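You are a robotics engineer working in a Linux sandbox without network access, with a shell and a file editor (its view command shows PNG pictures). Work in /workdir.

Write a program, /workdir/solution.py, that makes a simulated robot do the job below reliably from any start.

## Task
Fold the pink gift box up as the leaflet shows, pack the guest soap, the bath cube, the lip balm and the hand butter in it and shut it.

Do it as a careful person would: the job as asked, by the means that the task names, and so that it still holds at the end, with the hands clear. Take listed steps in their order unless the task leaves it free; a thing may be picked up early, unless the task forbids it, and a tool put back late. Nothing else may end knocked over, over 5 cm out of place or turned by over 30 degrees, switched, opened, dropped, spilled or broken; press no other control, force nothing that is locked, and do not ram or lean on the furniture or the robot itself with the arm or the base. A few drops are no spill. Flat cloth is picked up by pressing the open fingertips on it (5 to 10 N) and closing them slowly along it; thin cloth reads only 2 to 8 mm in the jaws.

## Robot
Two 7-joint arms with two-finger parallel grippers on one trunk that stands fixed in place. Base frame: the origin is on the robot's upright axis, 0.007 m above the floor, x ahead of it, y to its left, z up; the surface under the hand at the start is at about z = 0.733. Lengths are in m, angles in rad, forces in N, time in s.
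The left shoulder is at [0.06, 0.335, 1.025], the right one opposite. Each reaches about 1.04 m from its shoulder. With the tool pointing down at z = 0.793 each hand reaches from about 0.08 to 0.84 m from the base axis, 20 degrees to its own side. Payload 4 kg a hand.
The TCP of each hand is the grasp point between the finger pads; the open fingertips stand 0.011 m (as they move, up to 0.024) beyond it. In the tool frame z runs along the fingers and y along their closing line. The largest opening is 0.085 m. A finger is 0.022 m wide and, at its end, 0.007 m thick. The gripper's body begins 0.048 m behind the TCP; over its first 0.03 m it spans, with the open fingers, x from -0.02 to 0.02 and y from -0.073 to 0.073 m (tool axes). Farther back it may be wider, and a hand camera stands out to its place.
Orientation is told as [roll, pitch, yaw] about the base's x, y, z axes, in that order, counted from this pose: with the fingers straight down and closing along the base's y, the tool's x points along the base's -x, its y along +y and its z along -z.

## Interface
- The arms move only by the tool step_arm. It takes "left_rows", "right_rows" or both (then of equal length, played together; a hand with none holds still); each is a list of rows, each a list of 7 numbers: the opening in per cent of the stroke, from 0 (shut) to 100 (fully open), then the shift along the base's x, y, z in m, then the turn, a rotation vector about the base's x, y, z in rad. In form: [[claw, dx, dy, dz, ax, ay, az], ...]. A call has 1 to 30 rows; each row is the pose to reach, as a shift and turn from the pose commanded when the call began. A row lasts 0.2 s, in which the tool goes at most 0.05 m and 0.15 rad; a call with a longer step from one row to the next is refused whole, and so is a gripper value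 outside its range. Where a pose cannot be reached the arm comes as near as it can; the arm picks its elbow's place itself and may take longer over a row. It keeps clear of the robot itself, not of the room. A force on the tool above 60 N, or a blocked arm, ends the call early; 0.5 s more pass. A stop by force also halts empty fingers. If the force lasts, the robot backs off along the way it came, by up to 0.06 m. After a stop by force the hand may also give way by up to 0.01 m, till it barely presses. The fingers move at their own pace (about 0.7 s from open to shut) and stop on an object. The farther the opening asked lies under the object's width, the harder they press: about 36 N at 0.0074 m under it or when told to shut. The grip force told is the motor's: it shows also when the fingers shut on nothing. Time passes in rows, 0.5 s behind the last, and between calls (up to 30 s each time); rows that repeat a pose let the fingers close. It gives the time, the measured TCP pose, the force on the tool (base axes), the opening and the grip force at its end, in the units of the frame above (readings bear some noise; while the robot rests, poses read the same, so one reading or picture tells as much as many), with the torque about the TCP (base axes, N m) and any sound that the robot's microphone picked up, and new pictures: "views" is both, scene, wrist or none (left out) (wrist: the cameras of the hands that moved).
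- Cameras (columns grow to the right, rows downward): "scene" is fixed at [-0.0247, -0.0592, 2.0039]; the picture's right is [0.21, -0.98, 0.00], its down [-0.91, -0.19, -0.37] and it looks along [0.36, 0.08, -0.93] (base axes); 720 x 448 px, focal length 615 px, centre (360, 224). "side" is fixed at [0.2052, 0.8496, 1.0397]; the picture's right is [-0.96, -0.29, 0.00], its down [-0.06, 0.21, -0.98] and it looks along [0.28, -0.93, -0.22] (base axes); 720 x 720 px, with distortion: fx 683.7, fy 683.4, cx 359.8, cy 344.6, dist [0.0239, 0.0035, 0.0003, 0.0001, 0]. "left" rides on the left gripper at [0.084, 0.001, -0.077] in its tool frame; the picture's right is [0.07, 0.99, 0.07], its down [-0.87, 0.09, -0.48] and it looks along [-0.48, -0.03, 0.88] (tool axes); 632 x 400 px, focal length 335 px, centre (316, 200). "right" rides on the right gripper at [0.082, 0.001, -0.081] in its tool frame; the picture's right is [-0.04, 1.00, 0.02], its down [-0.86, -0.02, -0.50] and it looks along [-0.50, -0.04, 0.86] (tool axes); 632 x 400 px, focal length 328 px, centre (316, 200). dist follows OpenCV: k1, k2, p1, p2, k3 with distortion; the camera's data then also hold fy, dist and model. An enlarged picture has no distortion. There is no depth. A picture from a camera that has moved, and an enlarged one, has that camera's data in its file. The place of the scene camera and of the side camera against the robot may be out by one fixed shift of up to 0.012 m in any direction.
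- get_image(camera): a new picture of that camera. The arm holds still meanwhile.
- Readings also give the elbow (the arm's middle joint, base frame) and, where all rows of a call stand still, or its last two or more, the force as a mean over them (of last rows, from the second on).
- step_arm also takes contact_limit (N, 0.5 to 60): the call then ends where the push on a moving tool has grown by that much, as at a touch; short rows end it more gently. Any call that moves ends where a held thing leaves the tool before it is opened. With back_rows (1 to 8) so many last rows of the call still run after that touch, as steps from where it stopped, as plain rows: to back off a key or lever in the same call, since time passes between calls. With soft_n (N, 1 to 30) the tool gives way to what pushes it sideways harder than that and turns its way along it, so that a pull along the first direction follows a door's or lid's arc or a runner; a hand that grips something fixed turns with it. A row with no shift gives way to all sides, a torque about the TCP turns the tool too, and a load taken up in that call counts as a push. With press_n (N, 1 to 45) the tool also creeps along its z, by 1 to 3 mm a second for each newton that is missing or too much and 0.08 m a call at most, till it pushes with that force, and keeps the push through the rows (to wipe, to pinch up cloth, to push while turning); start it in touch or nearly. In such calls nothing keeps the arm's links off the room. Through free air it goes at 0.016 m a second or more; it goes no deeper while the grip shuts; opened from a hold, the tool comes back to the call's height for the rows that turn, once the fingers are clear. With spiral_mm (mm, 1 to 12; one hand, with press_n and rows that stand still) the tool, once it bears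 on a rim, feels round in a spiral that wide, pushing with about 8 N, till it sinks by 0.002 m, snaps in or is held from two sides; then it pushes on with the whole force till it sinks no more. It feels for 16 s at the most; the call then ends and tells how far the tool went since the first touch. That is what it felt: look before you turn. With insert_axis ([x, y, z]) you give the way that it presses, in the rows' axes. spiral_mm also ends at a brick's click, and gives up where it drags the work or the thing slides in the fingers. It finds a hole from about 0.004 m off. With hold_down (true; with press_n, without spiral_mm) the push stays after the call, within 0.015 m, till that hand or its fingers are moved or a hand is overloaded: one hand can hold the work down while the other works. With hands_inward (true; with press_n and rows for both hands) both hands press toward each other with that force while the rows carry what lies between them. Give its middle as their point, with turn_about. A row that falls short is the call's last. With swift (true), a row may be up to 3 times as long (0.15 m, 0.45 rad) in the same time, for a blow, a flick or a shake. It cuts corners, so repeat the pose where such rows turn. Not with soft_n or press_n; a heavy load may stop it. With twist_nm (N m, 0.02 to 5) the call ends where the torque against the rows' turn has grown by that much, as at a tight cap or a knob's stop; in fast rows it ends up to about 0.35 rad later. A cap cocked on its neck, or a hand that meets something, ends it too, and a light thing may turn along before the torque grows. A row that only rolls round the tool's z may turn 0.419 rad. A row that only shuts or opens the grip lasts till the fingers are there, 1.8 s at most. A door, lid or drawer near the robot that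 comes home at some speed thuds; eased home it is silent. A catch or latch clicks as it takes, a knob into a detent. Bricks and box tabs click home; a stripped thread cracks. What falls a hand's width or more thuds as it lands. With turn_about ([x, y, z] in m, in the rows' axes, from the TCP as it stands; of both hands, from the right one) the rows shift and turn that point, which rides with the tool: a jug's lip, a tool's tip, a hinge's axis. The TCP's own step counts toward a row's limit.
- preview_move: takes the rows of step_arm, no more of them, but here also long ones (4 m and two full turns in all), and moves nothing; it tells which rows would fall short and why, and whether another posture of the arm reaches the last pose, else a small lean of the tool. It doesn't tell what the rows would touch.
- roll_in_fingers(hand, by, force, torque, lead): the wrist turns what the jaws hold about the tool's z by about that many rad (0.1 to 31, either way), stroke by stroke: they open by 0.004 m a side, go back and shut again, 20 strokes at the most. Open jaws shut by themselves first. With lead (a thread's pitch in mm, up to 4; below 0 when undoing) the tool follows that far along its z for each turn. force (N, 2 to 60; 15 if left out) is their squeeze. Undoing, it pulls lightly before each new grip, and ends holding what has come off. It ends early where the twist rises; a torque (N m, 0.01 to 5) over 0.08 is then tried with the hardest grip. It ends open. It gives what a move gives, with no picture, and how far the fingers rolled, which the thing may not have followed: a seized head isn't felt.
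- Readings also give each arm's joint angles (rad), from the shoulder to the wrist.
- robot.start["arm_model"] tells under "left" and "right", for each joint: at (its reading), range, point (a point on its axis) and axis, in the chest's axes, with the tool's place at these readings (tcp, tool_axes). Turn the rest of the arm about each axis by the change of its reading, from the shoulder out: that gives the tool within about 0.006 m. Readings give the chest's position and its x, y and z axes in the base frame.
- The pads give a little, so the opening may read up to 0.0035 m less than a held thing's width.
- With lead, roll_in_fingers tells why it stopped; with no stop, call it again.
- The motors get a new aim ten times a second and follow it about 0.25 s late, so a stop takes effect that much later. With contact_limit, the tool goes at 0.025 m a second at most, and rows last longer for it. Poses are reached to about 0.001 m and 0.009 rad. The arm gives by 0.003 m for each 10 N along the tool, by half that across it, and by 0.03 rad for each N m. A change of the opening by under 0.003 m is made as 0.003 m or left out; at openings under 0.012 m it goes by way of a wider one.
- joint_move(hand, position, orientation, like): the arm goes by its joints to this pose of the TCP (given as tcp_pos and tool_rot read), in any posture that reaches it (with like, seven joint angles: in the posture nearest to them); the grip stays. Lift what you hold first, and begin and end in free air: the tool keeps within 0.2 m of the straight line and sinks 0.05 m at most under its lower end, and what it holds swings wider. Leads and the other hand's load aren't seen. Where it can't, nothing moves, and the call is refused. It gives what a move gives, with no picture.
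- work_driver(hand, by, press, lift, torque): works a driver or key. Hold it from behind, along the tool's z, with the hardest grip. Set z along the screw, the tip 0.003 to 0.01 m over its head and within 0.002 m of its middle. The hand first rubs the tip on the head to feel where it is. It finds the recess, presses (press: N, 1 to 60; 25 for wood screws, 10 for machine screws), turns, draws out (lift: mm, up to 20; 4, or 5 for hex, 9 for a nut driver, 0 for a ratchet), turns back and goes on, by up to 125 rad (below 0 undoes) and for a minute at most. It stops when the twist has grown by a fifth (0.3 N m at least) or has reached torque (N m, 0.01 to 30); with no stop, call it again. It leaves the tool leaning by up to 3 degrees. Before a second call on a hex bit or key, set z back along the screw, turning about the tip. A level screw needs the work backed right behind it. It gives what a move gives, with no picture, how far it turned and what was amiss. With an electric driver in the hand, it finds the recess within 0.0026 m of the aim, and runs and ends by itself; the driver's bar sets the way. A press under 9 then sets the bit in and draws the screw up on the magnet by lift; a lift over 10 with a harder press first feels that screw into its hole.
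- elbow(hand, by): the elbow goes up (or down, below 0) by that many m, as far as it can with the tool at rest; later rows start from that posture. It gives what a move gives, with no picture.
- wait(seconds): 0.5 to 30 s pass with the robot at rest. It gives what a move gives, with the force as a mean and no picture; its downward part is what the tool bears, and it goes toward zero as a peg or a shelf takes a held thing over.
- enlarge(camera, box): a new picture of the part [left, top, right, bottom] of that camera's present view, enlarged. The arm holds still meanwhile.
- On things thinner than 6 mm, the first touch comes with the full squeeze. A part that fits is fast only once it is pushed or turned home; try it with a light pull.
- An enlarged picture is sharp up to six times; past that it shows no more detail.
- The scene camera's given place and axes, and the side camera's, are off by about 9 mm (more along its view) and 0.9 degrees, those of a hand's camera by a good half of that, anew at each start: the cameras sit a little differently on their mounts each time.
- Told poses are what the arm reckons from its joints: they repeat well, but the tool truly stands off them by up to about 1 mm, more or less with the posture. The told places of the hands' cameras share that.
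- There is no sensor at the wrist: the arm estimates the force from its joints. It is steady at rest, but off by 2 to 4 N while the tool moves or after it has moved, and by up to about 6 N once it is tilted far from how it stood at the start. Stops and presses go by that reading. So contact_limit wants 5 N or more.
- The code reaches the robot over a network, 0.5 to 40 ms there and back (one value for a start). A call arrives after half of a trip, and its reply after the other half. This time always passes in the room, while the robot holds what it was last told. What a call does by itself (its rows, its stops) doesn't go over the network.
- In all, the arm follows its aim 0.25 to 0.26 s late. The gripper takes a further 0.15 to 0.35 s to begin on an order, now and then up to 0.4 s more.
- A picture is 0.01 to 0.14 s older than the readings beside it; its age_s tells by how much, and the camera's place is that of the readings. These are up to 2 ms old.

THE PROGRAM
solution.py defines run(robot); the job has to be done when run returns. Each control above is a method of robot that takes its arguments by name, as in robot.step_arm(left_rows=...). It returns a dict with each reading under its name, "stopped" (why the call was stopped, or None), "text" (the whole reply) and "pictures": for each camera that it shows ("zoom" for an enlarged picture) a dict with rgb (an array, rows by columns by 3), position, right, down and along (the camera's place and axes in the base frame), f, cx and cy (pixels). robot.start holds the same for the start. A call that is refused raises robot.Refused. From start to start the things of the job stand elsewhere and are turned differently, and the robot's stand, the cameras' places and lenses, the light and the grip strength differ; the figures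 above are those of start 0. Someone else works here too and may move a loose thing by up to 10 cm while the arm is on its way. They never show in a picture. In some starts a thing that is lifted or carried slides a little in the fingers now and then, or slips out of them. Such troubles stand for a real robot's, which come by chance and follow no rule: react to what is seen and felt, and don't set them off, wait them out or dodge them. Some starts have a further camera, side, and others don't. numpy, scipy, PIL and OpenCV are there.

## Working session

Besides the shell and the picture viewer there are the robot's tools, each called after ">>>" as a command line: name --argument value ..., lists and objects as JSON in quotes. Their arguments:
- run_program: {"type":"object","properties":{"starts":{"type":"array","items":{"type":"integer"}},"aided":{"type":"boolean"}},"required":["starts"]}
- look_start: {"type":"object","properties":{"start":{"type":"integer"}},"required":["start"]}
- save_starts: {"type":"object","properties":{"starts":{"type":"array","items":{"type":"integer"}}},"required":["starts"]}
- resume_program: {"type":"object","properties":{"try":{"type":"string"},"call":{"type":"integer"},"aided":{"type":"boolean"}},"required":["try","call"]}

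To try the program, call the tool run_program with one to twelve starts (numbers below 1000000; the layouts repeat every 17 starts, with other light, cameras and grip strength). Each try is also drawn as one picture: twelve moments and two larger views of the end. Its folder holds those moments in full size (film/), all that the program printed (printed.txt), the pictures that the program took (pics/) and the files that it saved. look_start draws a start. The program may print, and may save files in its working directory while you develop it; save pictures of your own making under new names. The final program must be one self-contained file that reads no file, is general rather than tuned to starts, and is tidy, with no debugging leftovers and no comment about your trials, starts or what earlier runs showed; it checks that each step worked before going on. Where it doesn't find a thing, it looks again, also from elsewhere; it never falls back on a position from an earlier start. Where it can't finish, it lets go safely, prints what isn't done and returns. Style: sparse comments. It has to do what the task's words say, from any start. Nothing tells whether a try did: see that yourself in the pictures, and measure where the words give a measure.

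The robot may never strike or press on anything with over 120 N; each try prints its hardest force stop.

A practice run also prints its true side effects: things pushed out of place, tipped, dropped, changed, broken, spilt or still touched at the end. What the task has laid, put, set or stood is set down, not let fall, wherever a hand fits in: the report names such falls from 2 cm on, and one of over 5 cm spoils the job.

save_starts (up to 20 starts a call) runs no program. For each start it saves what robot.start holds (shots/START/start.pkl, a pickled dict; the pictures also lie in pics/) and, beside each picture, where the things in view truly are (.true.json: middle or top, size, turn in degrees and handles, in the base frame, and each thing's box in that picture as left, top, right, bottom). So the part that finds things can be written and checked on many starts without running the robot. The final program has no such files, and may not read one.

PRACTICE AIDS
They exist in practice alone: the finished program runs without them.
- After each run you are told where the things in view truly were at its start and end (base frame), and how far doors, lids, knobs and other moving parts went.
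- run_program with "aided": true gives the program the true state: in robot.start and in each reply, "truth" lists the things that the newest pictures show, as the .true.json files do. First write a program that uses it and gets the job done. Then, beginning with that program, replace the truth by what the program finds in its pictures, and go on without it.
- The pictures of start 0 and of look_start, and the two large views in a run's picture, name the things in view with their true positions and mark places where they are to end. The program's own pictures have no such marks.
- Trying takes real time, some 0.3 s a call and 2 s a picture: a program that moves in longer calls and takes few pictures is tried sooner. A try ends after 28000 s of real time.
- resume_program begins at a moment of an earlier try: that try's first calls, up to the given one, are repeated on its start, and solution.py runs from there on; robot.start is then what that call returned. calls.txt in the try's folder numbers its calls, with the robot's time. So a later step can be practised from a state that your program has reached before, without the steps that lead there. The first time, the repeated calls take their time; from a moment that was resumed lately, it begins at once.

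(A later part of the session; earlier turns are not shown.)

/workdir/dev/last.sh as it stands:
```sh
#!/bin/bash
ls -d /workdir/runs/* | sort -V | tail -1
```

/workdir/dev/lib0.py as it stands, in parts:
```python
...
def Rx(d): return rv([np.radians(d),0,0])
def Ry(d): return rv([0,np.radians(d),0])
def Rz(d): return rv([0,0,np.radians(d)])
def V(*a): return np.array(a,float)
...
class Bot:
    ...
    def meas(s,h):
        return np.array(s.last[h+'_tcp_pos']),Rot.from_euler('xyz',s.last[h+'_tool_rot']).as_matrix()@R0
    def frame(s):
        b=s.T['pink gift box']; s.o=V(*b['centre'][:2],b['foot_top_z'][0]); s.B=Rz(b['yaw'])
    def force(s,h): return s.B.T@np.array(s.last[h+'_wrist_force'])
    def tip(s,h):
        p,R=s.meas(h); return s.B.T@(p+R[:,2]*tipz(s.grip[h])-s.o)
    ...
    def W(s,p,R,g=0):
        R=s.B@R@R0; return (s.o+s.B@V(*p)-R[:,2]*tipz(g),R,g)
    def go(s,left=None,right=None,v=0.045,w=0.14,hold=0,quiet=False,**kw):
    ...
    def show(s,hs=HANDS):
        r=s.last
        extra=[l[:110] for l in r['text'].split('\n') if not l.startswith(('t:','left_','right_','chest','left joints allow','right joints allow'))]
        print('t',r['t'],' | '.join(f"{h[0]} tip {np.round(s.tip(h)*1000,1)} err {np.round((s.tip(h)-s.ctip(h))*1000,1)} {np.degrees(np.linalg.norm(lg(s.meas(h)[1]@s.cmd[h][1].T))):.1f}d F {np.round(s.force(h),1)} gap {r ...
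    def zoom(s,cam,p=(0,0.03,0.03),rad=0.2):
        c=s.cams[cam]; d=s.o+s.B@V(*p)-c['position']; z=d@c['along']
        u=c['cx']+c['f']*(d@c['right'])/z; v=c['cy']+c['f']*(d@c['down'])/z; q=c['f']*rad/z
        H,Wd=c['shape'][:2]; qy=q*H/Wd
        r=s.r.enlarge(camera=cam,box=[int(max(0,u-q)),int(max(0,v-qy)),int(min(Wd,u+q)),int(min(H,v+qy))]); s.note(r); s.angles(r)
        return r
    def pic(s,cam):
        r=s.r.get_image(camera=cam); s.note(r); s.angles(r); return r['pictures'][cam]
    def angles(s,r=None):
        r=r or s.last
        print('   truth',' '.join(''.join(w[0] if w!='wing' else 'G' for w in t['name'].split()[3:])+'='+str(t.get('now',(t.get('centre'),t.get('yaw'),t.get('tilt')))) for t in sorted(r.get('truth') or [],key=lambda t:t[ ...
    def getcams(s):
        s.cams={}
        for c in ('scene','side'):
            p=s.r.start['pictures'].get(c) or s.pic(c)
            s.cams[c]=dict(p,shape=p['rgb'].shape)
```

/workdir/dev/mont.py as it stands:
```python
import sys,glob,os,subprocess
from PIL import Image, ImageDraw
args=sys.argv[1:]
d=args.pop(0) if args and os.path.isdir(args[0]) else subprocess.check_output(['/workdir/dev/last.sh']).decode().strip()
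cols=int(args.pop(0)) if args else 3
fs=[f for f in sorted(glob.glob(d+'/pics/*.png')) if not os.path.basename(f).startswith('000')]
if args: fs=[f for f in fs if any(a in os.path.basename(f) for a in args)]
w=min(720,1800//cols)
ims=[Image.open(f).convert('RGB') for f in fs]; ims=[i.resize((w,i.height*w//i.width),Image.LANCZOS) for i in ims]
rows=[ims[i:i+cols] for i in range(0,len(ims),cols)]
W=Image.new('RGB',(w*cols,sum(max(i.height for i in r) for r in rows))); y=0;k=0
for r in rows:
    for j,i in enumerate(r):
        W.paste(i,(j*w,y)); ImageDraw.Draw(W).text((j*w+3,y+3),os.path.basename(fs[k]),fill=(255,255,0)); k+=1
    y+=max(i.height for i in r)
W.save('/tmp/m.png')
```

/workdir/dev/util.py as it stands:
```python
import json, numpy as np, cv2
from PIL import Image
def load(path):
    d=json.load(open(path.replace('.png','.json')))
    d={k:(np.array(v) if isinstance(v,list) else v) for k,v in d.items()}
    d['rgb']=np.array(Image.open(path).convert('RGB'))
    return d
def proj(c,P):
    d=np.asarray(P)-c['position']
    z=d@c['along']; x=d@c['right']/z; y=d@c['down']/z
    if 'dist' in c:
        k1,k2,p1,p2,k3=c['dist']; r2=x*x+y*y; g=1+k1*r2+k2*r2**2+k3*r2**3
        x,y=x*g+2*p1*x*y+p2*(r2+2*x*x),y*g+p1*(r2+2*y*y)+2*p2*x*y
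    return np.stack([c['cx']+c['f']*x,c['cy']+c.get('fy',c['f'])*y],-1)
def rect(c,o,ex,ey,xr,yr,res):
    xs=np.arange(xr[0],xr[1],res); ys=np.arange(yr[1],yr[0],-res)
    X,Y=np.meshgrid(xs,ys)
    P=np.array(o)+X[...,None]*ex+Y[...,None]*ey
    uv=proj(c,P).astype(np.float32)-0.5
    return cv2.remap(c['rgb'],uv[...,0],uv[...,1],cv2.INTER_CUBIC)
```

View /tmp/m.png

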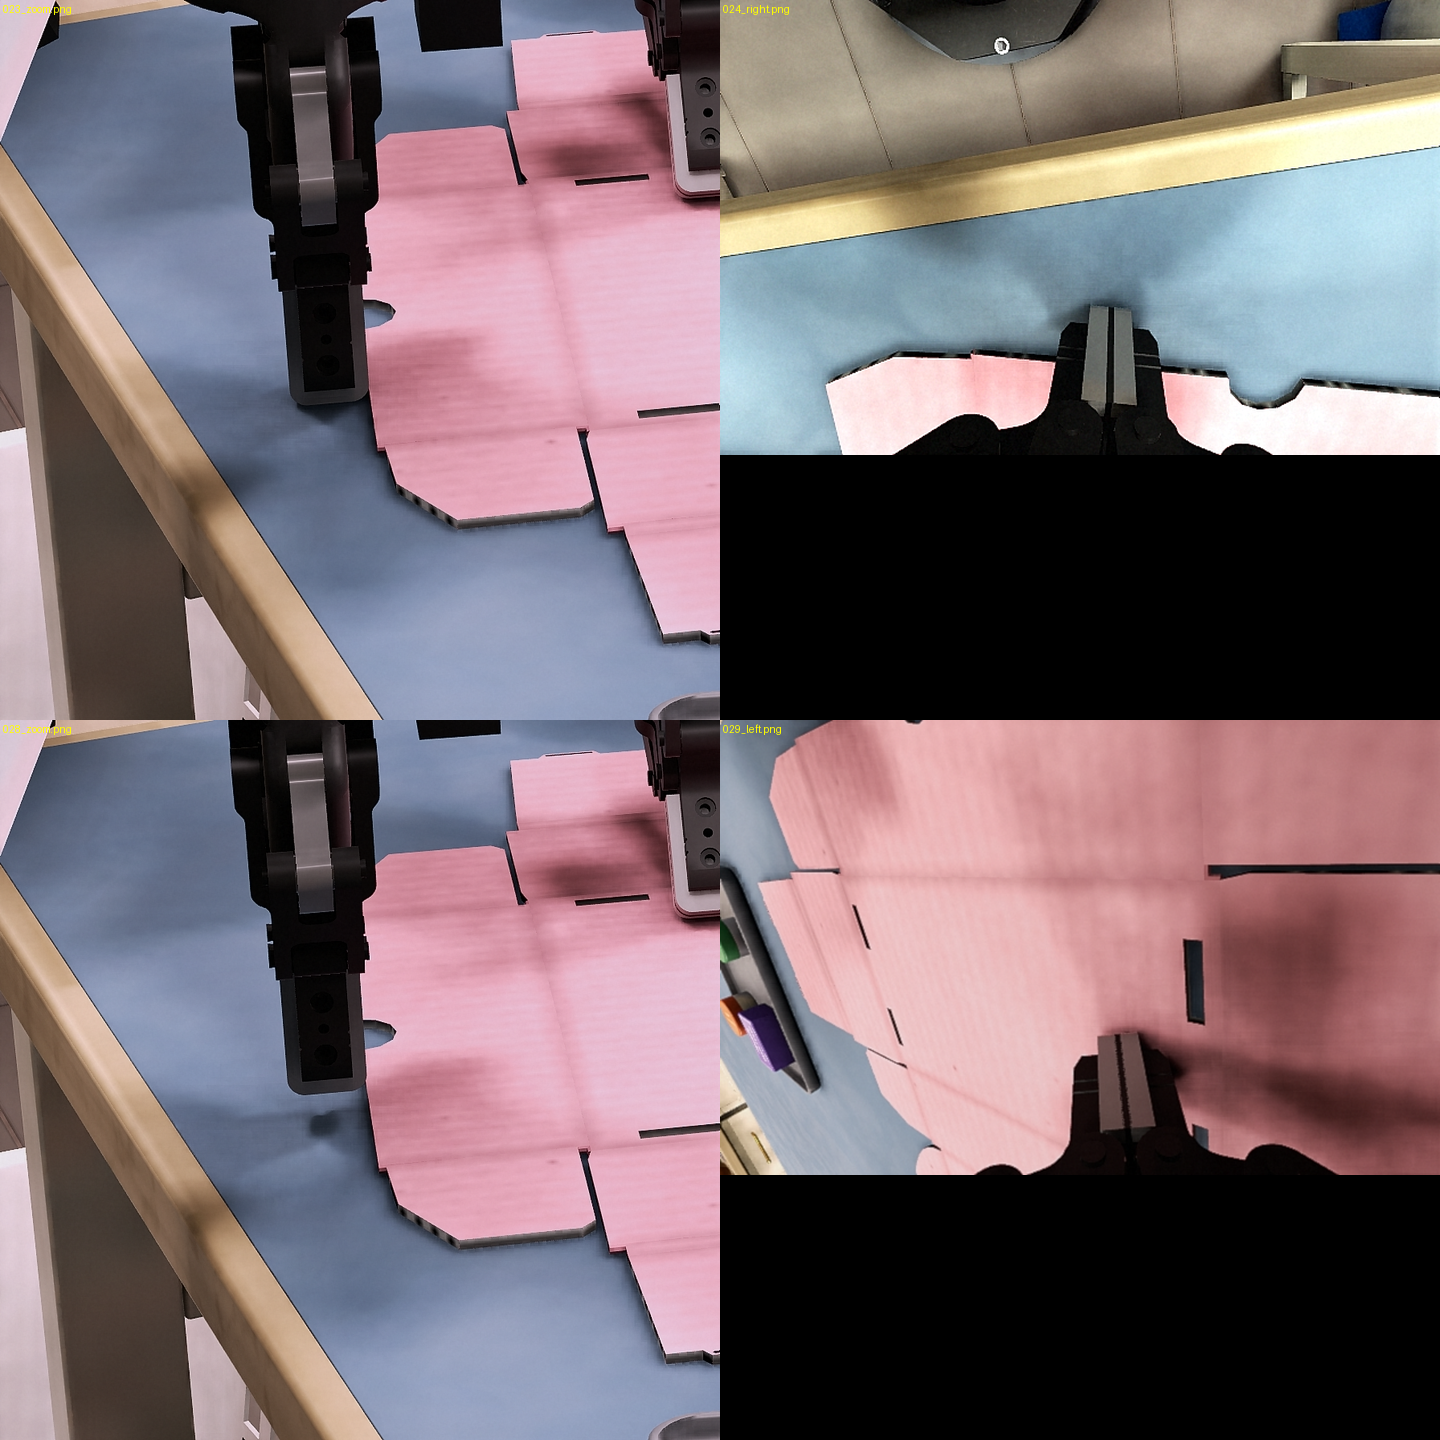

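```bash
cd /workdir; sed -i "s/print('t',r\['t'\],/print('t',r['t'],'w%.0f'%(time.time()-T0),/; s/^HANDS=/T0=time.time()\nHANDS=/" dev/lib0.py
cat > dev/e1.py <<'EOF'
def run(robot):
    b=Bot(robot); b.frame(); b.getcams(); W=b.W
    Rh=Ry(-35)@Rz(90); Rl=Rz(90); X=.025
    b.go(right=W((X,-.135,.12),Rl),left=W((-.1,0.03,.2),Rh))
    b.go(left=W((X,0.03,.012),Rh),right=W((X,-.13,.005),Rl))
    r=b.go(left=W((X,0.03,.012),Rh),hold=5,press_n=15,hold_down=True)
    print(r['text'])
    b.go(right=W((X,-.13,.0005),Rl))
    for y in (-.124,-.122,-.121):
        b.go(right=W((X,y,.0005),Rl),v=.004,quiet=True); b.show()
    b.pic('right')
    def arc(a,L=.056):
        t=np.radians(a); al=min(a*.7,35)
        R=Rx(al)
        e=V(X,-.054-L*np.cos(t),.0015+L*np.sin(t))
        return W(e+R@V(0,-.011,-.001-.012*min(1,a/60)),R@Rl)
    for a in (5,10,20,40,60):
        b.go(right=[arc(x) for x in ([a] if a<=20 else [a-10,a])],v=.004,quiet=True); b.show(); b.angles()
    b.zoom('side',(.05,-.08,.03),.1)
    b.go(right=[arc(x) for x in (45,30,20)],v=.01); b.angles()
    for top in (90,110,130):
        b.go(right=[arc(x) for x in np.linspace(40,top,6)],v=.012,quiet=True);b.show(); b.angles()
        if top==130: b.zoom('side',(.05,-.05,.03),.1)
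        b.go(right=[arc(x) for x in np.linspace(top-10,40,4)],v=.03); b.angles()
    b.last=robot.wait(seconds=5); b.angles()
    b.zoom('side',(.05,-.05,.03),.1)
    b.show()
EOF
cat dev/lib0.py dev/e1.py > solution.py
```

```text
(no output)
```

>>> run_program --starts '[1]' --aided true

```text
start 1: the program ran to its end; ended at 34 s after 24 calls; force stops 0; side effects: gift box is still touched; picture: runs/005_start1/film.png
truly, at the start (base frame, m): pink gift box middle [0.464, 0.179, 0.736], turned -106.0 degrees; guest soap middle [0.473, -0.147, 0.749], turned -16.0 degrees; pink gift box inside top [0.467, 0.178, 0.738], turned -106.0 degrees; bath cube middle [0.357, -0.168, 0.75], turned -116.0 degrees; lip balm middle [0.384, -0.109, 0.748], turned -110.0 degrees; hand butter middle [0.447, -0.203, 0.75], turned -110.0 degrees; pink gift box left outer wall middle [0.496, 0.294, 0.736], turned to -0.0 degrees (shut 90.0, open 0.0); pink gift box back wall middle [0.544, 0.156, 0.736], turned to -0.0 degrees (shut 90.0, open 0.0); pink gift box left back ear middle [0.573, 0.263, 0.736], turned to 0.0 degrees (shut 90.0, open 0.0); pink gift box left wall top middle [0.505, 0.325, 0.736], turned to 0.0 degrees (shut 90.0, open 0.0); pink gift box front wall middle [0.384, 0.201, 0.736], turned to 0.0 degrees (shut 90.0, open 0.0); pink gift box left front ear middle [0.416, 0.308, 0.736], turned to -0.0 degrees (shut 90.0, open 0.0); pink gift box left inner wall middle [0.514, 0.356, 0.736], turned to 0.0 degrees (shut 90.0, open 0.0); pink gift box left lid wing middle [0.65, 0.23, 0.736], turned to 0.0 degrees (shut 90.0, open 0.0); pink gift box lid middle [0.622, 0.134, 0.736], turned to -0.0 degrees (shut 90.0, open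 0.0); pink gift box right outer wall middle [0.431, 0.063, 0.736], turned to -0.0 degrees (shut 90.0, open 0.0)
truly, at the end (base frame, m): pink gift box middle [0.464, 0.174, 0.736], turned -106.0 degrees; guest soap middle [0.473, -0.147, 0.749], turned -16.0 degrees; pink gift box inside top [0.468, 0.173, 0.738], turned -106.0 degrees; bath cube middle [0.357, -0.168, 0.75], turned -116.0 degrees; lip balm middle [0.384, -0.109, 0.748], turned -110.0 degrees; hand butter middle [0.447, -0.203, 0.75], turned -110.0 degrees; pink gift box front wall middle [0.384, 0.196, 0.736], turned to 0.0 degrees (shut 90.0, open 0.0); pink gift box back wall middle [0.544, 0.151, 0.736], turned to 0.0 degrees (shut 90.0, open 0.0); pink gift box right front ear middle [0.355, 0.089, 0.736], turned to 0.0 degrees (shut 90.0, open 0.0); pink gift box right back ear middle [0.512, 0.045, 0.736], turned to 0.0 degrees (shut 90.0, open 0.0); pink gift box right outer wall middle [0.431, 0.058, 0.736], turned to 0.0 degrees (shut 90.0, open 0.0); pink gift box lid middle [0.622, 0.129, 0.736], turned to -0.0 degrees (shut 90.0, open 0.0); pink gift box left back ear middle [0.573, 0.258, 0.736], turned to 0.0 degrees (shut 90.0, open 0.0); pink gift box left outer wall middle [0.497, 0.289, 0.736], turned to 0.0 degrees (shut 90.0, open 0.0); pink gift box right wall top middle [0.423, 0.027, 0.736], turned to -0.0 degrees (shut 90.0, open 0.0); pink gift box left front ear middle [0.416, 0.303, 0.736], turned to 0.0 degrees (shut 90.0, open 0.0)
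truly, parts that move: pink gift box left outer wall turns from 90 (shut) to 0 (open) degrees: -0 at the start, -0 to -0 on the way, 0 at the end; pink gift box back wall turns from 90 (shut) to 0 (open) degrees: -0 at the start, -0 to -0 on the way, 0 at the end; pink gift box left back ear turns from 90 (shut) to 0 (open) degrees: 0 at the start, 0 to 0 on the way, 0 at the end; pink gift box left wall top turns from 90 (shut) to 0 (open) degrees: 0 at the start, 0 to 0 on the way, 0 at the end; pink gift box front wall turns from 90 (shut) to 0 (open) degrees: 0 at the start, 0 to 0 on the way, 0 at the end; pink gift box left front ear turns from 90 (shut) to 0 (open) degrees: -0 at the start, -0 to -0 on the way, 0 at the end; pink gift box left inner wall turns from 90 (shut) to 0 (open) degrees: 0 at the start, 0 to 0 on the way, 0 at the end; pink gift box left lid wing turns from 90 (shut) to 0 (open) degrees: 0 at the start, 0 to 0 on the way, 0 at the end
 =([0.464, 0.174, 0.736], -106.0, 0) bw=0.0 fw=0.0 lbe=0.0 lfe=0.0 low=0.0 l=-0.0 rbe=0.0 rfe=0.0 row=0.0 rwt=-0.0
   truth =([0.464, 0.174, 0.736], -106.0, 0) bw=0.0 fw=0.0 lbe=0.0 lfe=0.0 low=0.0 l=-0.0 rbe=0.0 rfe=0.0 row=0.0 rwt=-0.0
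t 17.4 w29 r tip [  24.7 -116.6   13.6] err [-0.3 -0.5  0.5] 0.1d F [0.1 0.4 1. ] gap 0.0
   truth =([0.464, 0.174, 0.736], -106.0, 0) bw=0.0 fw=0.0 lbe=0.0 lfe=0.0 low=0.0 l=-0.0 rbe=0.0 rfe=0.0 row=0.0 rwt=-0.0
t 19.3 w33 l tip [34.9 31.7  3.3] err [ 0.5  0.2 -0.1] 0.1d F [-5.7  0.1 14.9] gap 0.0 | r tip [ 25.2 -55.4  40.3] err [ 0.2  0.2 -0.3] 0.2d F [ 0.3  1.  -0.5] gap 0.0
   truth =([0.464, 0.174, 0.736], -106.0, 0) bw=0.0 fw=0.0 lbe=0.0 lfe=0.0 low=0.0 l=-0.0 rbe=0.0 rfe=0.0 row=0.0 rwt=-0.0
t 20.6 w35 r tip [  25.  -102.9   24. ] err [ 0.  -0.5 -0.3] 0.2d F [0.7 0.8 0.2] gap 0.0
   truth =([0.464, 0.174, 0.736], -106.0, 0) bw=0.0 fw=0.0 lbe=0.0 lfe=0.0 low=0.0 l=-0.0 rbe=0.0 rfe=0.0 row=0.0 rwt=-0.0
t 23.1 w40 l tip [34.9 31.7  3.3] err [ 0.5  0.2 -0.1] 0.1d F [-5.5  0.1 14.9] gap 0.0 | r tip [ 25.2 -36.1  36.8] err [ 0.2  0.3 -0.4] 0.2d F [0.8 0.1 0.8] gap 0.0
   truth =([0.464, 0.174, 0.736], -106.0, 0) bw=0.0 fw=0.0 lbe=0.0 lfe=0.0 low=0.0 l=-0.0 rbe=0.0 rfe=0.0 row=0.0 rwt=-0.0
t 24.6 w43 r tip [  25.3 -102.3   24.1] err [ 0.3  0.  -0.3] 0.1d F [-1.  -0.4  1.3] gap 0.0
   truth =([0.464, 0.174, 0.736], -106.0, 0) bw=0.0 fw=0.0 lbe=0.0 lfe=0.0 low=0.0 l=-0.0 rbe=0.0 rfe=0.0 row=0.0 rwt=-0.0
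t 27.3 w48 l tip [35.  31.8  3.3] err [ 0.6  0.3 -0.1] 0.3d F [-5.7  1.2 14.8] gap 0.0 | r tip [ 24.5 -21.4  27.8] err [-0.5 -1.8  0.3] 0.4d F [ 0.7 -2.1  2.7] gap 0.0
   truth =([0.464, 0.174, 0.736], -106.0, 0) bw=0.0 fw=0.0 lbe=0.0 lfe=0.0 low=0.0 l=-0.0 rbe=0.0 rfe=0.0 row=0.0 rwt=-0.0
   truth =([0.464, 0.174, 0.736], -106.0, 0) bw=0.0 fw=0.0 lbe=0.0 lfe=0.0 low=0.0 l=-0.0 rbe=0.0 rfe=0.0 row=0.0 rwt=-0.0
t 28.8 w52 r tip [  24.7 -101.9   24.9] err [-0.3  0.5  0.5] 0.3d F [0.5 1.2 0.5] gap 0.0
   truth =([0.464, 0.174, 0.736], -106.0, 0) bw=0.0 fw=0.0 lbe=0.0 lfe=0.0 low=0.0 l=-0.0 rbe=0.0 rfe=0.0 row=0.0 rwt=-0.0
   truth =([0.464, 0.174, 0.736], -106.0, 0) bw=0.0 fw=0.0 lbe=0.0 lfe=0.0 low=0.0 l=-0.0 rbe=0.0 rfe=0.0 row=0.0 rwt=-0.0
   truth =([0.464, 0.174, 0.736], -106.0, 0) bw=0.0 fw=0.0 lbe=0.0 lfe=0.0 low=0.0 l=-0.0 rbe=0.0 rfe=0.0 row=0.0 rwt=-0.0
t 34.3 w63 l tip [35.2 31.9  3.3] err [ 0.8  0.3 -0.1] 0.1d F [-5.1  0.5 14.6] gap 0.0 | r tip [  24.6 -101.9   24.8] err [-0.4  0.5  0.4] 0.3d F [0.6 1.2 0.5] gap 0.0
```

```bash
cd /workdir; d=$(dev/last.sh); grep -v '^\(left_\|right_\|chest\|t:\)' $d/printed.txt | head -c -1800; python3 dev/mont.py 3 zoom
```

```text
t 3.3 w3 l tip [-100.2   29.7  199.8] err [-0.2 -0.3 -0.2] 0.2d F [-1.3  0.1  0.1] gap 0.0 | r tip [  25.8 -133.8  120.9] err [0.8 1.2 0.9] 0.1d F [-1.8  0.7  0.4] gap 0.0
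t 5.8 w6 l tip [25.1 29.4 11.8] err [ 0.1 -0.6 -0.2] 0.2d F [-1.8  0.5 -1.1] gap 0.0 | r tip [  25.1 -130.2    5.8] err [ 0.1 -0.2  0.8] 0.1d F [-0.5  0.2  0.2] gap 0.0
t 7.5 w10 l tip [34.5 31.5  3.4] err [0. 0. 0.] 0.0d F [-5.5 -0.8 13.2] gap 0.0
left joints allow a turn about the tool's z of: [0.698, -6.283]
t 8.2 w11 r tip [  25.2 -130.6    0.6] err [ 0.2 -0.6  0.1] 0.1d F [-0.1  0.1  0.8] gap 0.0
t 9.1 w12 l tip [34.5 31.5  3.4] err [0.1 0.  0. ] 0.0d F [-5.5 -0.8 13.4] gap 0.0 | r tip [  25.1 -124.1    1. ] err [ 0.1 -0.1  0.5] 0.0d F [-0.8 -0.1  0.9] gap 0.0
t 9.8 w13 l tip [34.5 31.5  3.4] err [0.1 0.  0. ] 0.0d F [-5.5 -0.8 13.3] gap 0.0 | r tip [  25.  -121.8    1.3] err [-0.   0.2  0.8] 0.1d F [0.3 1.  0.3] gap 0.0
t 10.5 w15 l tip [34.5 31.5  3.4] err [0.1 0.  0. ] 0.0d F [-5.4 -0.8 13.3] gap 0.0 | r tip [  24.7 -121.3    1.2] err [-0.3 -0.3  0.7] 0.0d F [-0.8 -0.   1.3] gap 0.0
   truth =([0.464, 0.175, 0.736], -106.0, 0) bw=0.0 fw=0.0 lbe=0.0 lfe=0.0 low=0.0 l=0.0 rbe=0.0 rfe=0.0 row=0.0 rwt=-0.0
t 11.2 w17 l tip [34.9 31.9  3.4] err [0.4 0.4 0. ] 0.1d F [-5.7  0.3 14.8] gap 0.0 | r tip [  25.1 -119.8    3.1] err [ 0.1  0.8 -0.6] 0.2d F [-1.2 -0.  -0.7] gap 0.0
   truth =([0.464, 0.174, 0.736], -106.0, 0) bw=0.0 fw=0.0 lbe=0.0 lfe=0.0 low=0.0 l=-0.0 rbe=0.0 rfe=0.0 row=0.0 rwt=-0.0
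t 12.0 w18 l tip [34.8 31.7  3.3] err [ 0.4  0.2 -0.1] 0.1d F [-5.7  0.3 14.6] gap 0.0 | r tip [  25.4 -119.     6.7] err [ 0.4  0.7 -0.2] 0.2d F [-0.2  0.6 -0.7] gap 0.0
   truth =([0.464, 0.174, 0.736], -106.0, 0) bw=0.0 fw=0.0 lbe=0.0 lfe=0.0 low=0.0 l=-0.0 rbe=0.0 rfe=0.0 row=0.0 rwt=-0.0
t 12.9 w20 l tip [34.8 31.7  3.3] err [ 0.4  0.2 -0.1] 0.1d F [-5.7  0.2 14.7] gap 0.0 | r tip [  25.2 -115.8   13.8] err [0.2 0.3 0.6] 0.2d F [ 0.9  0.7 -0.3] gap 0.0
   truth =([0.464, 0.174, 0.736], -106.0, 0) bw=0.0 fw=0.0 lbe=0.0 lfe=0.0 low=0.0 l=-0.0 rbe=0.0 rfe=0.0 row=0.0 rwt=-0.0
t 14.2 w22 l tip [34.8 31.7  3.3] err [ 0.4  0.2 -0.1] 0.1d F [-5.6  0.4 14.7] gap 0.0 | r tip [  25.  -102.3   24.6] err [0.  0.1 0.3] 0.3d F [1.2 1.  0.6] gap 0.0
   truth =([0.464, 0.174, 0.736], -106.0, 0) bw=0.0 fw=0.0 lbe=0.0 lfe=0.0 low=0.0 l=-0.0 rbe=0.0 rfe=0.0 row=0.0 rwt=-0.0
t 15.7 w25 l tip [34.8 31.6  3.3] err [ 0.4  0.1 -0.1] 0.1d F [-5.8  0.1 14.8] gap 0.0 | r tip [ 25.4 -83.6  33.1] err [ 0.4 -0.1  0.1] 0.2d F [-0.1  1.  -1. ] gap 0.0
   truth =([0.464, 0.174, 0.736], -106.0, 0) bw=0.0 fw=0.0 lbe=0.0 lfe=0.0 low=0.0 l=-0.0 rbe=0.0 rfe=0.0 row=0.0 rwt=-0.0
   truth =([0.464, 0.174, 0.736], -106.0, 0) bw=0.0 fw=0.0 lbe=0.0 lfe=0.0 low=0.0 l=-0.0 rbe=0.0 rfe=0.0 row=0.0 rwt=-0.0
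t 17.4 w29 r tip [  24.7 -116.6   13.6] err [-0.3 -0.5  0.5] 0.1d F [0.1 0.4 1. ] gap 0.0
   truth =([0.464, 0.174, 0.736], -106.0, 0) bw=0.0 fw=0.0 lbe=0.0 lfe=0.0 low=0.0 l=-0.0 rbe=0.0 rfe=0.0 row=0.0 rwt=-0.0
t 19.3 w33 l tip [34.9 31.7  3.3] err [ 0.5  0.2 -0.1] 0.1d F [-5.7  0.1 14.9] gap 0.0 | r tip [ 25.2 -55.4  40.3] err [ 0.2  0.2 -0.3] 0.2d F [ 0.3  1.  -0.5] gap 0.0
   truth =([0.464, 0.174, 0.736], -106.0, 0) bw=0.0 fw=0.0 lbe=0.0 lfe=0.0 low=0.
```

View /tmp/m.png

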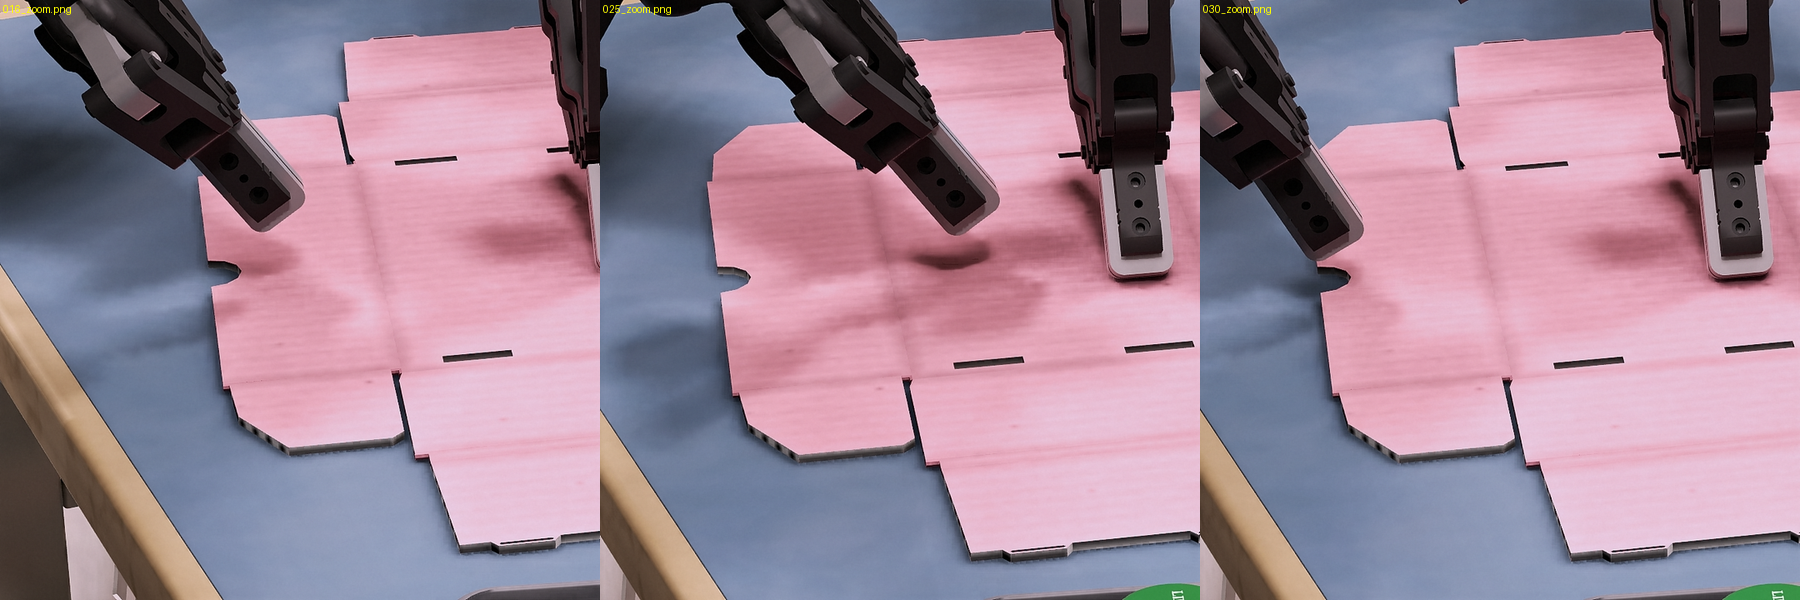

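```bash
cd /workdir; cat > dev/e2.py <<'EOF'
def run(robot):
    b=Bot(robot); b.frame(); b.getcams(); W=b.W
    def touch(p,R,g,off,name):
        o=R@V(*off)
        b.go(right=W(V(*p,.014)-o,R,g),quiet=True)
        r=b.go(right=W(V(*p,-.012)-o,R,g),v=0.003,contact_limit=6,quiet=True)
        print(name,g,np.round((b.tip('right')+o)*1000,1),b.force('right').round(1),bool(r['stopped']))
        b.go(right=W(V(*p,.02)-o,R,g),quiet=True)
    P=(.17,.1)
    c=b.B.T@(b.cams['side']['position']-b.o)-V(*P,0); az=np.degrees(np.arctan2(c[1],c[0])); el=np.degrees(np.arctan2(c[2]-.25,np.hypot(c[0],c[1])))
    for g,yw in ((100,0),(0,0),(0,90)):
        b.go(right=W((*P,.2),Rz(az)@Ry(-el)@Rz(yw),g),left=W((-.3,0,.3),Rz(100)),hold=4)
        r=b.zoom('side',(*P,.27),.12); pickle.dump((b.meas('right'),r['pictures']['zoom']),open(f'g{g}_{yw}.pkl','wb'))
    b.go(right=W((*P,.03),Rz(90)))
    touch(P,Rz(90),0,(0,0,0),'vertical')
    for a in (10,20,35,55): touch(P,Ry(a)@Rz(90),0,(0,0,0),f'about x {a}')
    for a in (10,20,35,55): touch(P,Ry(a),0,(0,0,0),f'about y {a}')
    b.go(right=W((*P,.03),Rz(90),100),hold=4)
    for a in (8,20,35): touch(P,Ry(a)@Rz(90),100,(0,-.0426,0),f'open pad edge about x {a}')
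    b.go(right=W((.15,0.02,.05),Rz(90)),hold=4)
    touch((.17,.02),Rz(90),0,(0,0,0),'card')
EOF
cat dev/lib0.py dev/e2.py > solution.py
```

```text
(no output)
```

>>> run_program --starts '[1]' --aided true

```text
start 1: the program ran to its end; ended at 64 s after 48 calls; force stops 0; side effects: none; picture: runs/006_start1/film.png
truly, at the start (base frame, m): pink gift box middle [0.464, 0.179, 0.736], turned -106.0 degrees; guest soap middle [0.473, -0.147, 0.749], turned -16.0 degrees; pink gift box inside top [0.467, 0.178, 0.738], turned -106.0 degrees; bath cube middle [0.357, -0.168, 0.75], turned -116.0 degrees; lip balm middle [0.384, -0.109, 0.748], turned -110.0 degrees; hand butter middle [0.447, -0.203, 0.75], turned -110.0 degrees; pink gift box left outer wall middle [0.496, 0.294, 0.736], turned to -0.0 degrees (shut 90.0, open 0.0); pink gift box back wall middle [0.544, 0.156, 0.736], turned to -0.0 degrees (shut 90.0, open 0.0); pink gift box left back ear middle [0.573, 0.263, 0.736], turned to 0.0 degrees (shut 90.0, open 0.0); pink gift box left wall top middle [0.505, 0.325, 0.736], turned to 0.0 degrees (shut 90.0, open 0.0); pink gift box front wall middle [0.384, 0.201, 0.736], turned to 0.0 degrees (shut 90.0, open 0.0); pink gift box left front ear middle [0.416, 0.308, 0.736], turned to -0.0 degrees (shut 90.0, open 0.0); pink gift box left inner wall middle [0.514, 0.356, 0.736], turned to 0.0 degrees (shut 90.0, open 0.0); pink gift box left lid wing middle [0.65, 0.23, 0.736], turned to 0.0 degrees (shut 90.0, open 0.0); pink gift box lid middle [0.622, 0.134, 0.736], turned to -0.0 degrees (shut 90.0, open 0.0); pink gift box right outer wall middle [0.431, 0.063, 0.736], turned to -0.0 degrees (shut 90.0, open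 0.0)
truly, at the end (base frame, m): pink gift box middle [0.464, 0.179, 0.736], turned -106.0 degrees; guest soap middle [0.473, -0.147, 0.749], turned -16.0 degrees; pink gift box inside top [0.467, 0.178, 0.738], turned -106.0 degrees; bath cube middle [0.357, -0.168, 0.75], turned -116.0 degrees; lip balm middle [0.385, -0.109, 0.748], turned -110.0 degrees; hand butter middle [0.447, -0.203, 0.75], turned -110.0 degrees; pink gift box right inner wall middle [0.413, 0.002, 0.736], turned to 0.0 degrees (shut 90.0, open 0.0); pink gift box right wall top middle [0.422, 0.032, 0.736], turned to -0.0 degrees (shut 90.0, open 0.0); pink gift box right outer wall middle [0.431, 0.064, 0.736], turned to 0.0 degrees (shut 90.0, open 0.0); pink gift box right back ear middle [0.512, 0.05, 0.736], turned to 0.0 degrees (shut 90.0, open 0.0); pink gift box right front ear middle [0.355, 0.094, 0.736], turned to -0.0 degrees (shut 90.0, open 0.0); pink gift box right lid wing middle [0.595, 0.037, 0.736], turned to 0.0 degrees (shut 90.0, open 0.0); gift tray middle [0.416, -0.155, 0.741], turned -110.0 degrees; pink gift box back wall middle [0.544, 0.156, 0.736], turned to -0.0 degrees (shut 90.0, open 0.0); pink gift box front wall middle [0.384, 0.202, 0.736], turned to 0.0 degrees (shut 90.0, open 0.0); pink gift box lid middle [0.622, 0.134, 0.736], turned to 0.0 degrees (shut 90.0, open 0.0)
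truly, parts that move: pink gift box left outer wall turns from 90 (shut) to 0 (open) degrees: -0 at the start, -0 to -0 on the way, -0 at the end; pink gift box back wall turns from 90 (shut) to 0 (open) degrees: -0 at the start, -0 to -0 on the way, -0 at the end; pink gift box left back ear turns from 90 (shut) to 0 (open) degrees: 0 at the start, 0 to 0 on the way, 0 at the end; pink gift box left wall top turns from 90 (shut) to 0 (open) degrees: 0 at the start, 0 to 0 on the way, 0 at the end; pink gift box front wall turns from 90 (shut) to 0 (open) degrees: 0 at the start, 0 to 0 on the way, 0 at the end; pink gift box left front ear turns from 90 (shut) to 0 (open) degrees: -0 at the start, -0 to -0 on the way, -0 at the end; pink gift box left inner wall turns from 90 (shut) to 0 (open) degrees: 0 at the start, 0 to 0 on the way, 0 at the end; pink gift box left lid wing turns from 90 (shut) to 0 (open) degrees: 0 at the start, 0 to 0 on the way, 0 at the end
t 4.4 w4 l tip [-300.4    0.1  300.2] err [-0.4  0.1  0.2] 0.1d F [-1.8 -1.   1.5] gap 0.0 | r tip [170.   99.4 199.8] err [ 0.  -0.6 -0.2] 0.2d F [-0.  -0.6 -0.4] gap 85.1
   truth =([0.464, 0.179, 0.736], -106.0, 0) bw=-0.0 l=-0.0 rbe=0.0 rfe=-0.0 riw=0.0 rlG=0.0 row=-0.0 rwt=0.0 tf=-0.0
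t 5.9 w7 l tip [-300.4    0.1  300.2] err [-0.4  0.1  0.2] 0.1d F [-1.8 -1.   1.5] gap 0.0 | r tip [170.4  99.9 199.9] err [ 0.4 -0.1 -0.1] 0.2d F [-0.2  0.3 -0.6] gap 0.0
   truth =([0.464, 0.179, 0.736], -106.0, 0) bw=-0.0 l=-0.0 rbe=0.0 rfe=-0.0 riw=0.0 rlG=0.0 row=-0.0 rwt=0.0 tf=-0.0
t 9.6 w12 l tip [-300.4    0.1  300.2] err [-0.4  0.1  0.2] 0.1d F [-1.7 -1.   1.5] gap 0.0 | r tip [170.   99.8 200.1] err [-0.  -0.2  0.1] 0.1d F [0.5 1.3 1. ] gap 0.0
   truth =([0.464, 0.179, 0.736], -106.0, 0) bw=-0.0 l=-0.0 rbe=0.0 rfe=-0.0 riw=0.0 rlG=0.0 row=-0.0 rwt=0.0 tf=-0.0
t 11.2 w14 r tip [170.2  99.5  30.7] err [ 0.2 -0.5  0.7] 0.3d F [ 0.4  0.1 -0.5] gap 0.0
vertical 0 [169.8  99.8  -0.2] [1.  0.1 1.3] True
about x 10 0 [169.6  99.8   0.5] [-0.3 -0.7  1.5] True
about x 20 0 [171.  100.7   0.9] [ 0.3 -0.   1.7] True
about x 35 0 [170.7 100.2   2. ] [-0.6 -0.6  0. ] True
about x 55 0 [168.6  99.2  12.5] [-0.9 -0.9  0.2] True
about y 10 0 [170.  100.2   1.7] [-0.1  1.   1.5] True
about y 20 0 [169.6 100.4   3.6] [ 0.9 -0.2 -0.8] True
about y 35 0 [170.3  99.2   6. ] [0.7 0.  0.8] True
about y 55 0 [170.1 100.8   8.3] [-0.6 -0.1 -1.1] True
t 48.1 w58 r tip [169.5  99.7  30.3] err [-0.5 -0.3  0.3] 0.3d F [-0.2  0.2 -0.7] gap 85.1
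open pad edge about x 8 100 [170.1  99.6   0.3] [ 0.2 -0.6  1.9] True
open pad edge about x 20 100 [170.5 100.4   1.6] [0.1 0.3 0.9] True
open pad edge about x 35 100 [168.7  99.5   3.2] [ 0.1  0.9 -0.2] True
t 60.9 w72 r tip [150.3  20.4  49.7] err [ 0.3  0.4 -0.3] 0.2d F [1.  0.6 0.7] gap 0.0
card 0 [170.7  20.1   2.7] [-0.7  0.3  1.2] True
```

```bash
cd /workdir; d=$(dev/last.sh); head -3 $d/printed.txt; ls $d; python3 - <<EOF
import sys,pickle; sys.path.insert(0,'dev')
from util import *
ims=[]
for n,ax in (('g100_0',1),('g0_0',1),('g0_90',0)):
    (p,R),c=pickle.load(open('$d/'+n+'.pkl','rb'))
    im=rect(c,p,R[:,ax],-R[:,2],(-.11,.11),(-.04,.18),.00035)
    im=(255*(im/255.)**.6).astype(np.uint8)
    for k in range(-10,11,2):
        x=int((k*.01+.11)/.00035); cv2.line(im,(x,0),(x,2000),(0,255,0) if k==0 else (0,130,0),1); cv2.putText(im,str(k*10),(x+2,12),0,.35,(255,255,0))
    for k in range(-2,18,2):
        y=int((.18-k*.01)/.00035); cv2.line(im,(0,y),(2000,y),(0,255,0) if k==0 else (0,130,0),1); cv2.putText(im,str(-k*10),(2,y-2),0,.35,(255,255,0))
    ims.append(im)
Image.fromarray(np.hstack(ims)).save('/tmp/m.png')
EOF
```

```text
t 4.4 w4 l tip [-300.4    0.1  300.2] err [-0.4  0.1  0.2] 0.1d F [-1.8 -1.   1.5] gap 0.0 | r tip [170.   99.4 199.8] err [ 0.  -0.6 -0.2] 0.2d F [-0.  -0.6 -0.4] gap 85.1
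   truth =([0.464, 0.179, 0.736], -106.0, 0) bw=-0.0 l=-0.0 rbe=0.0 rfe=-0.0 riw=0.0 rlG=0.0 row=-0.0 rwt=0.0 tf=-0.0
t 5.9 w7 l tip [-300.4    0.1  300.2] err [-0.4  0.1  0.2] 0.1d F [-1.8 -1.   1.5] gap 0.0 | r tip [170.4  99.9 199.9] err [ 0.4 -0.1 -0.1] 0.2d F [-0.2  0.3 -0.6] gap 0.0
calls.txt
film
film.png
g0_0.pkl
g0_90.pkl
g100_0.pkl
pics
printed.txt
solution.py
```

View /tmp/m.png

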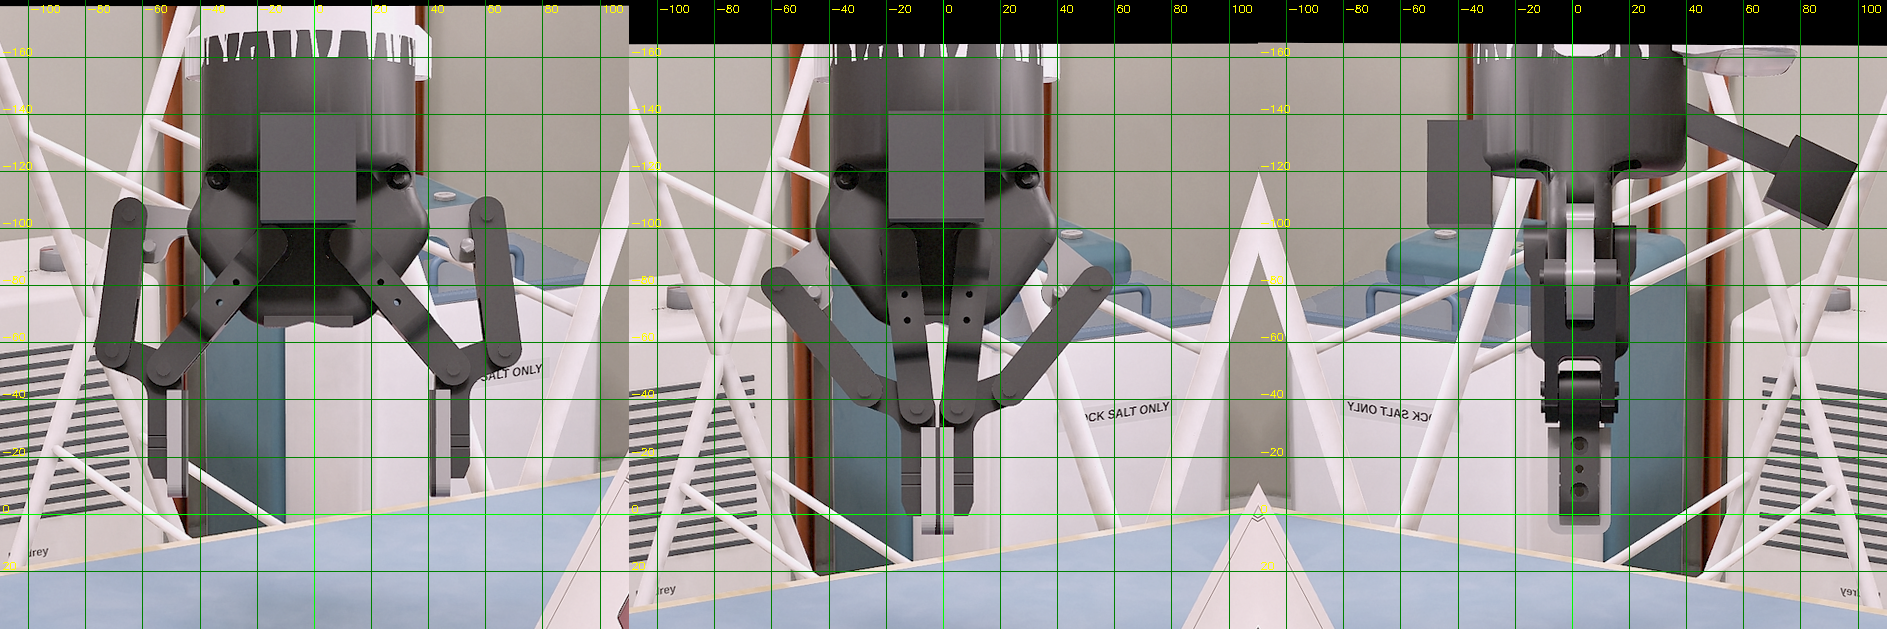

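```bash
cd /workdir; python3 - <<'EOF'
s=open('dev/lib0.py').read()
s=s.replace("if 'now' in t or t['name']=='pink gift box'))","if abs(t.get('now',0))>0.5 or t['name']=='pink gift box'))")
open('dev/lib0.py','w').write(s)
EOF
cat > dev/e1.py <<'EOF'
def run(robot):
    b=Bot(robot); b.frame(); b.getcams(); W=b.W
    Rh=Ry(-35)@Rz(90); Rl=Rz(90); X=.025
    b.go(right=W((X,-.135,.12),Rl),left=W((-.1,0.04,.2),Rh),quiet=True)
    b.go(left=W((X,0.04,.012),Rh),right=W((X,-.13,.005),Rl),quiet=True)
    r=b.go(left=W((X,0.04,-.001),Rh),right=W((X,-.13,.0003),Rl),v=.005,hold=1)
    for y in (-.122,-.120,-.118,-.117):
        b.go(right=W((X,y,.0003),Rl),v=.004,quiet=True); b.show()
    b.pic('right')
    def arc(a,L=.052):
        t=np.radians(a); al=min(a*.7,35)
        R=Rx(al)
        e=V(X,-.054-L*np.cos(t),.0015+L*np.sin(t))
        return W(e+R@V(0,-.011,-.001-.012*min(1,a/60)),R@Rl)
    for a in (5,10,20,40,60):
        b.go(right=[arc(x) for x in ([a] if a<=20 else [a-10,a])],v=.004,quiet=True); b.show(); b.angles()
    b.zoom('side',(.05,-.08,.03),.1)
    b.go(right=[arc(x) for x in (45,30,20)],v=.01); b.angles()
    for top in (80,100,120):
        b.go(right=[arc(x) for x in np.linspace(40,top,6)],v=.012,quiet=True);b.show(); b.angles()
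        if top==120: b.zoom('side',(.05,-.05,.03),.1)
        b.go(right=[arc(x) for x in np.linspace(top-10,30,4)],v=.03); b.angles()
    b.last=robot.wait(seconds=5); b.angles()
    b.zoom('side',(.05,-.05,.03),.1)
    b.show()
EOF
cat dev/lib0.py dev/e1.py > solution.py
```

```text
(no output)
```

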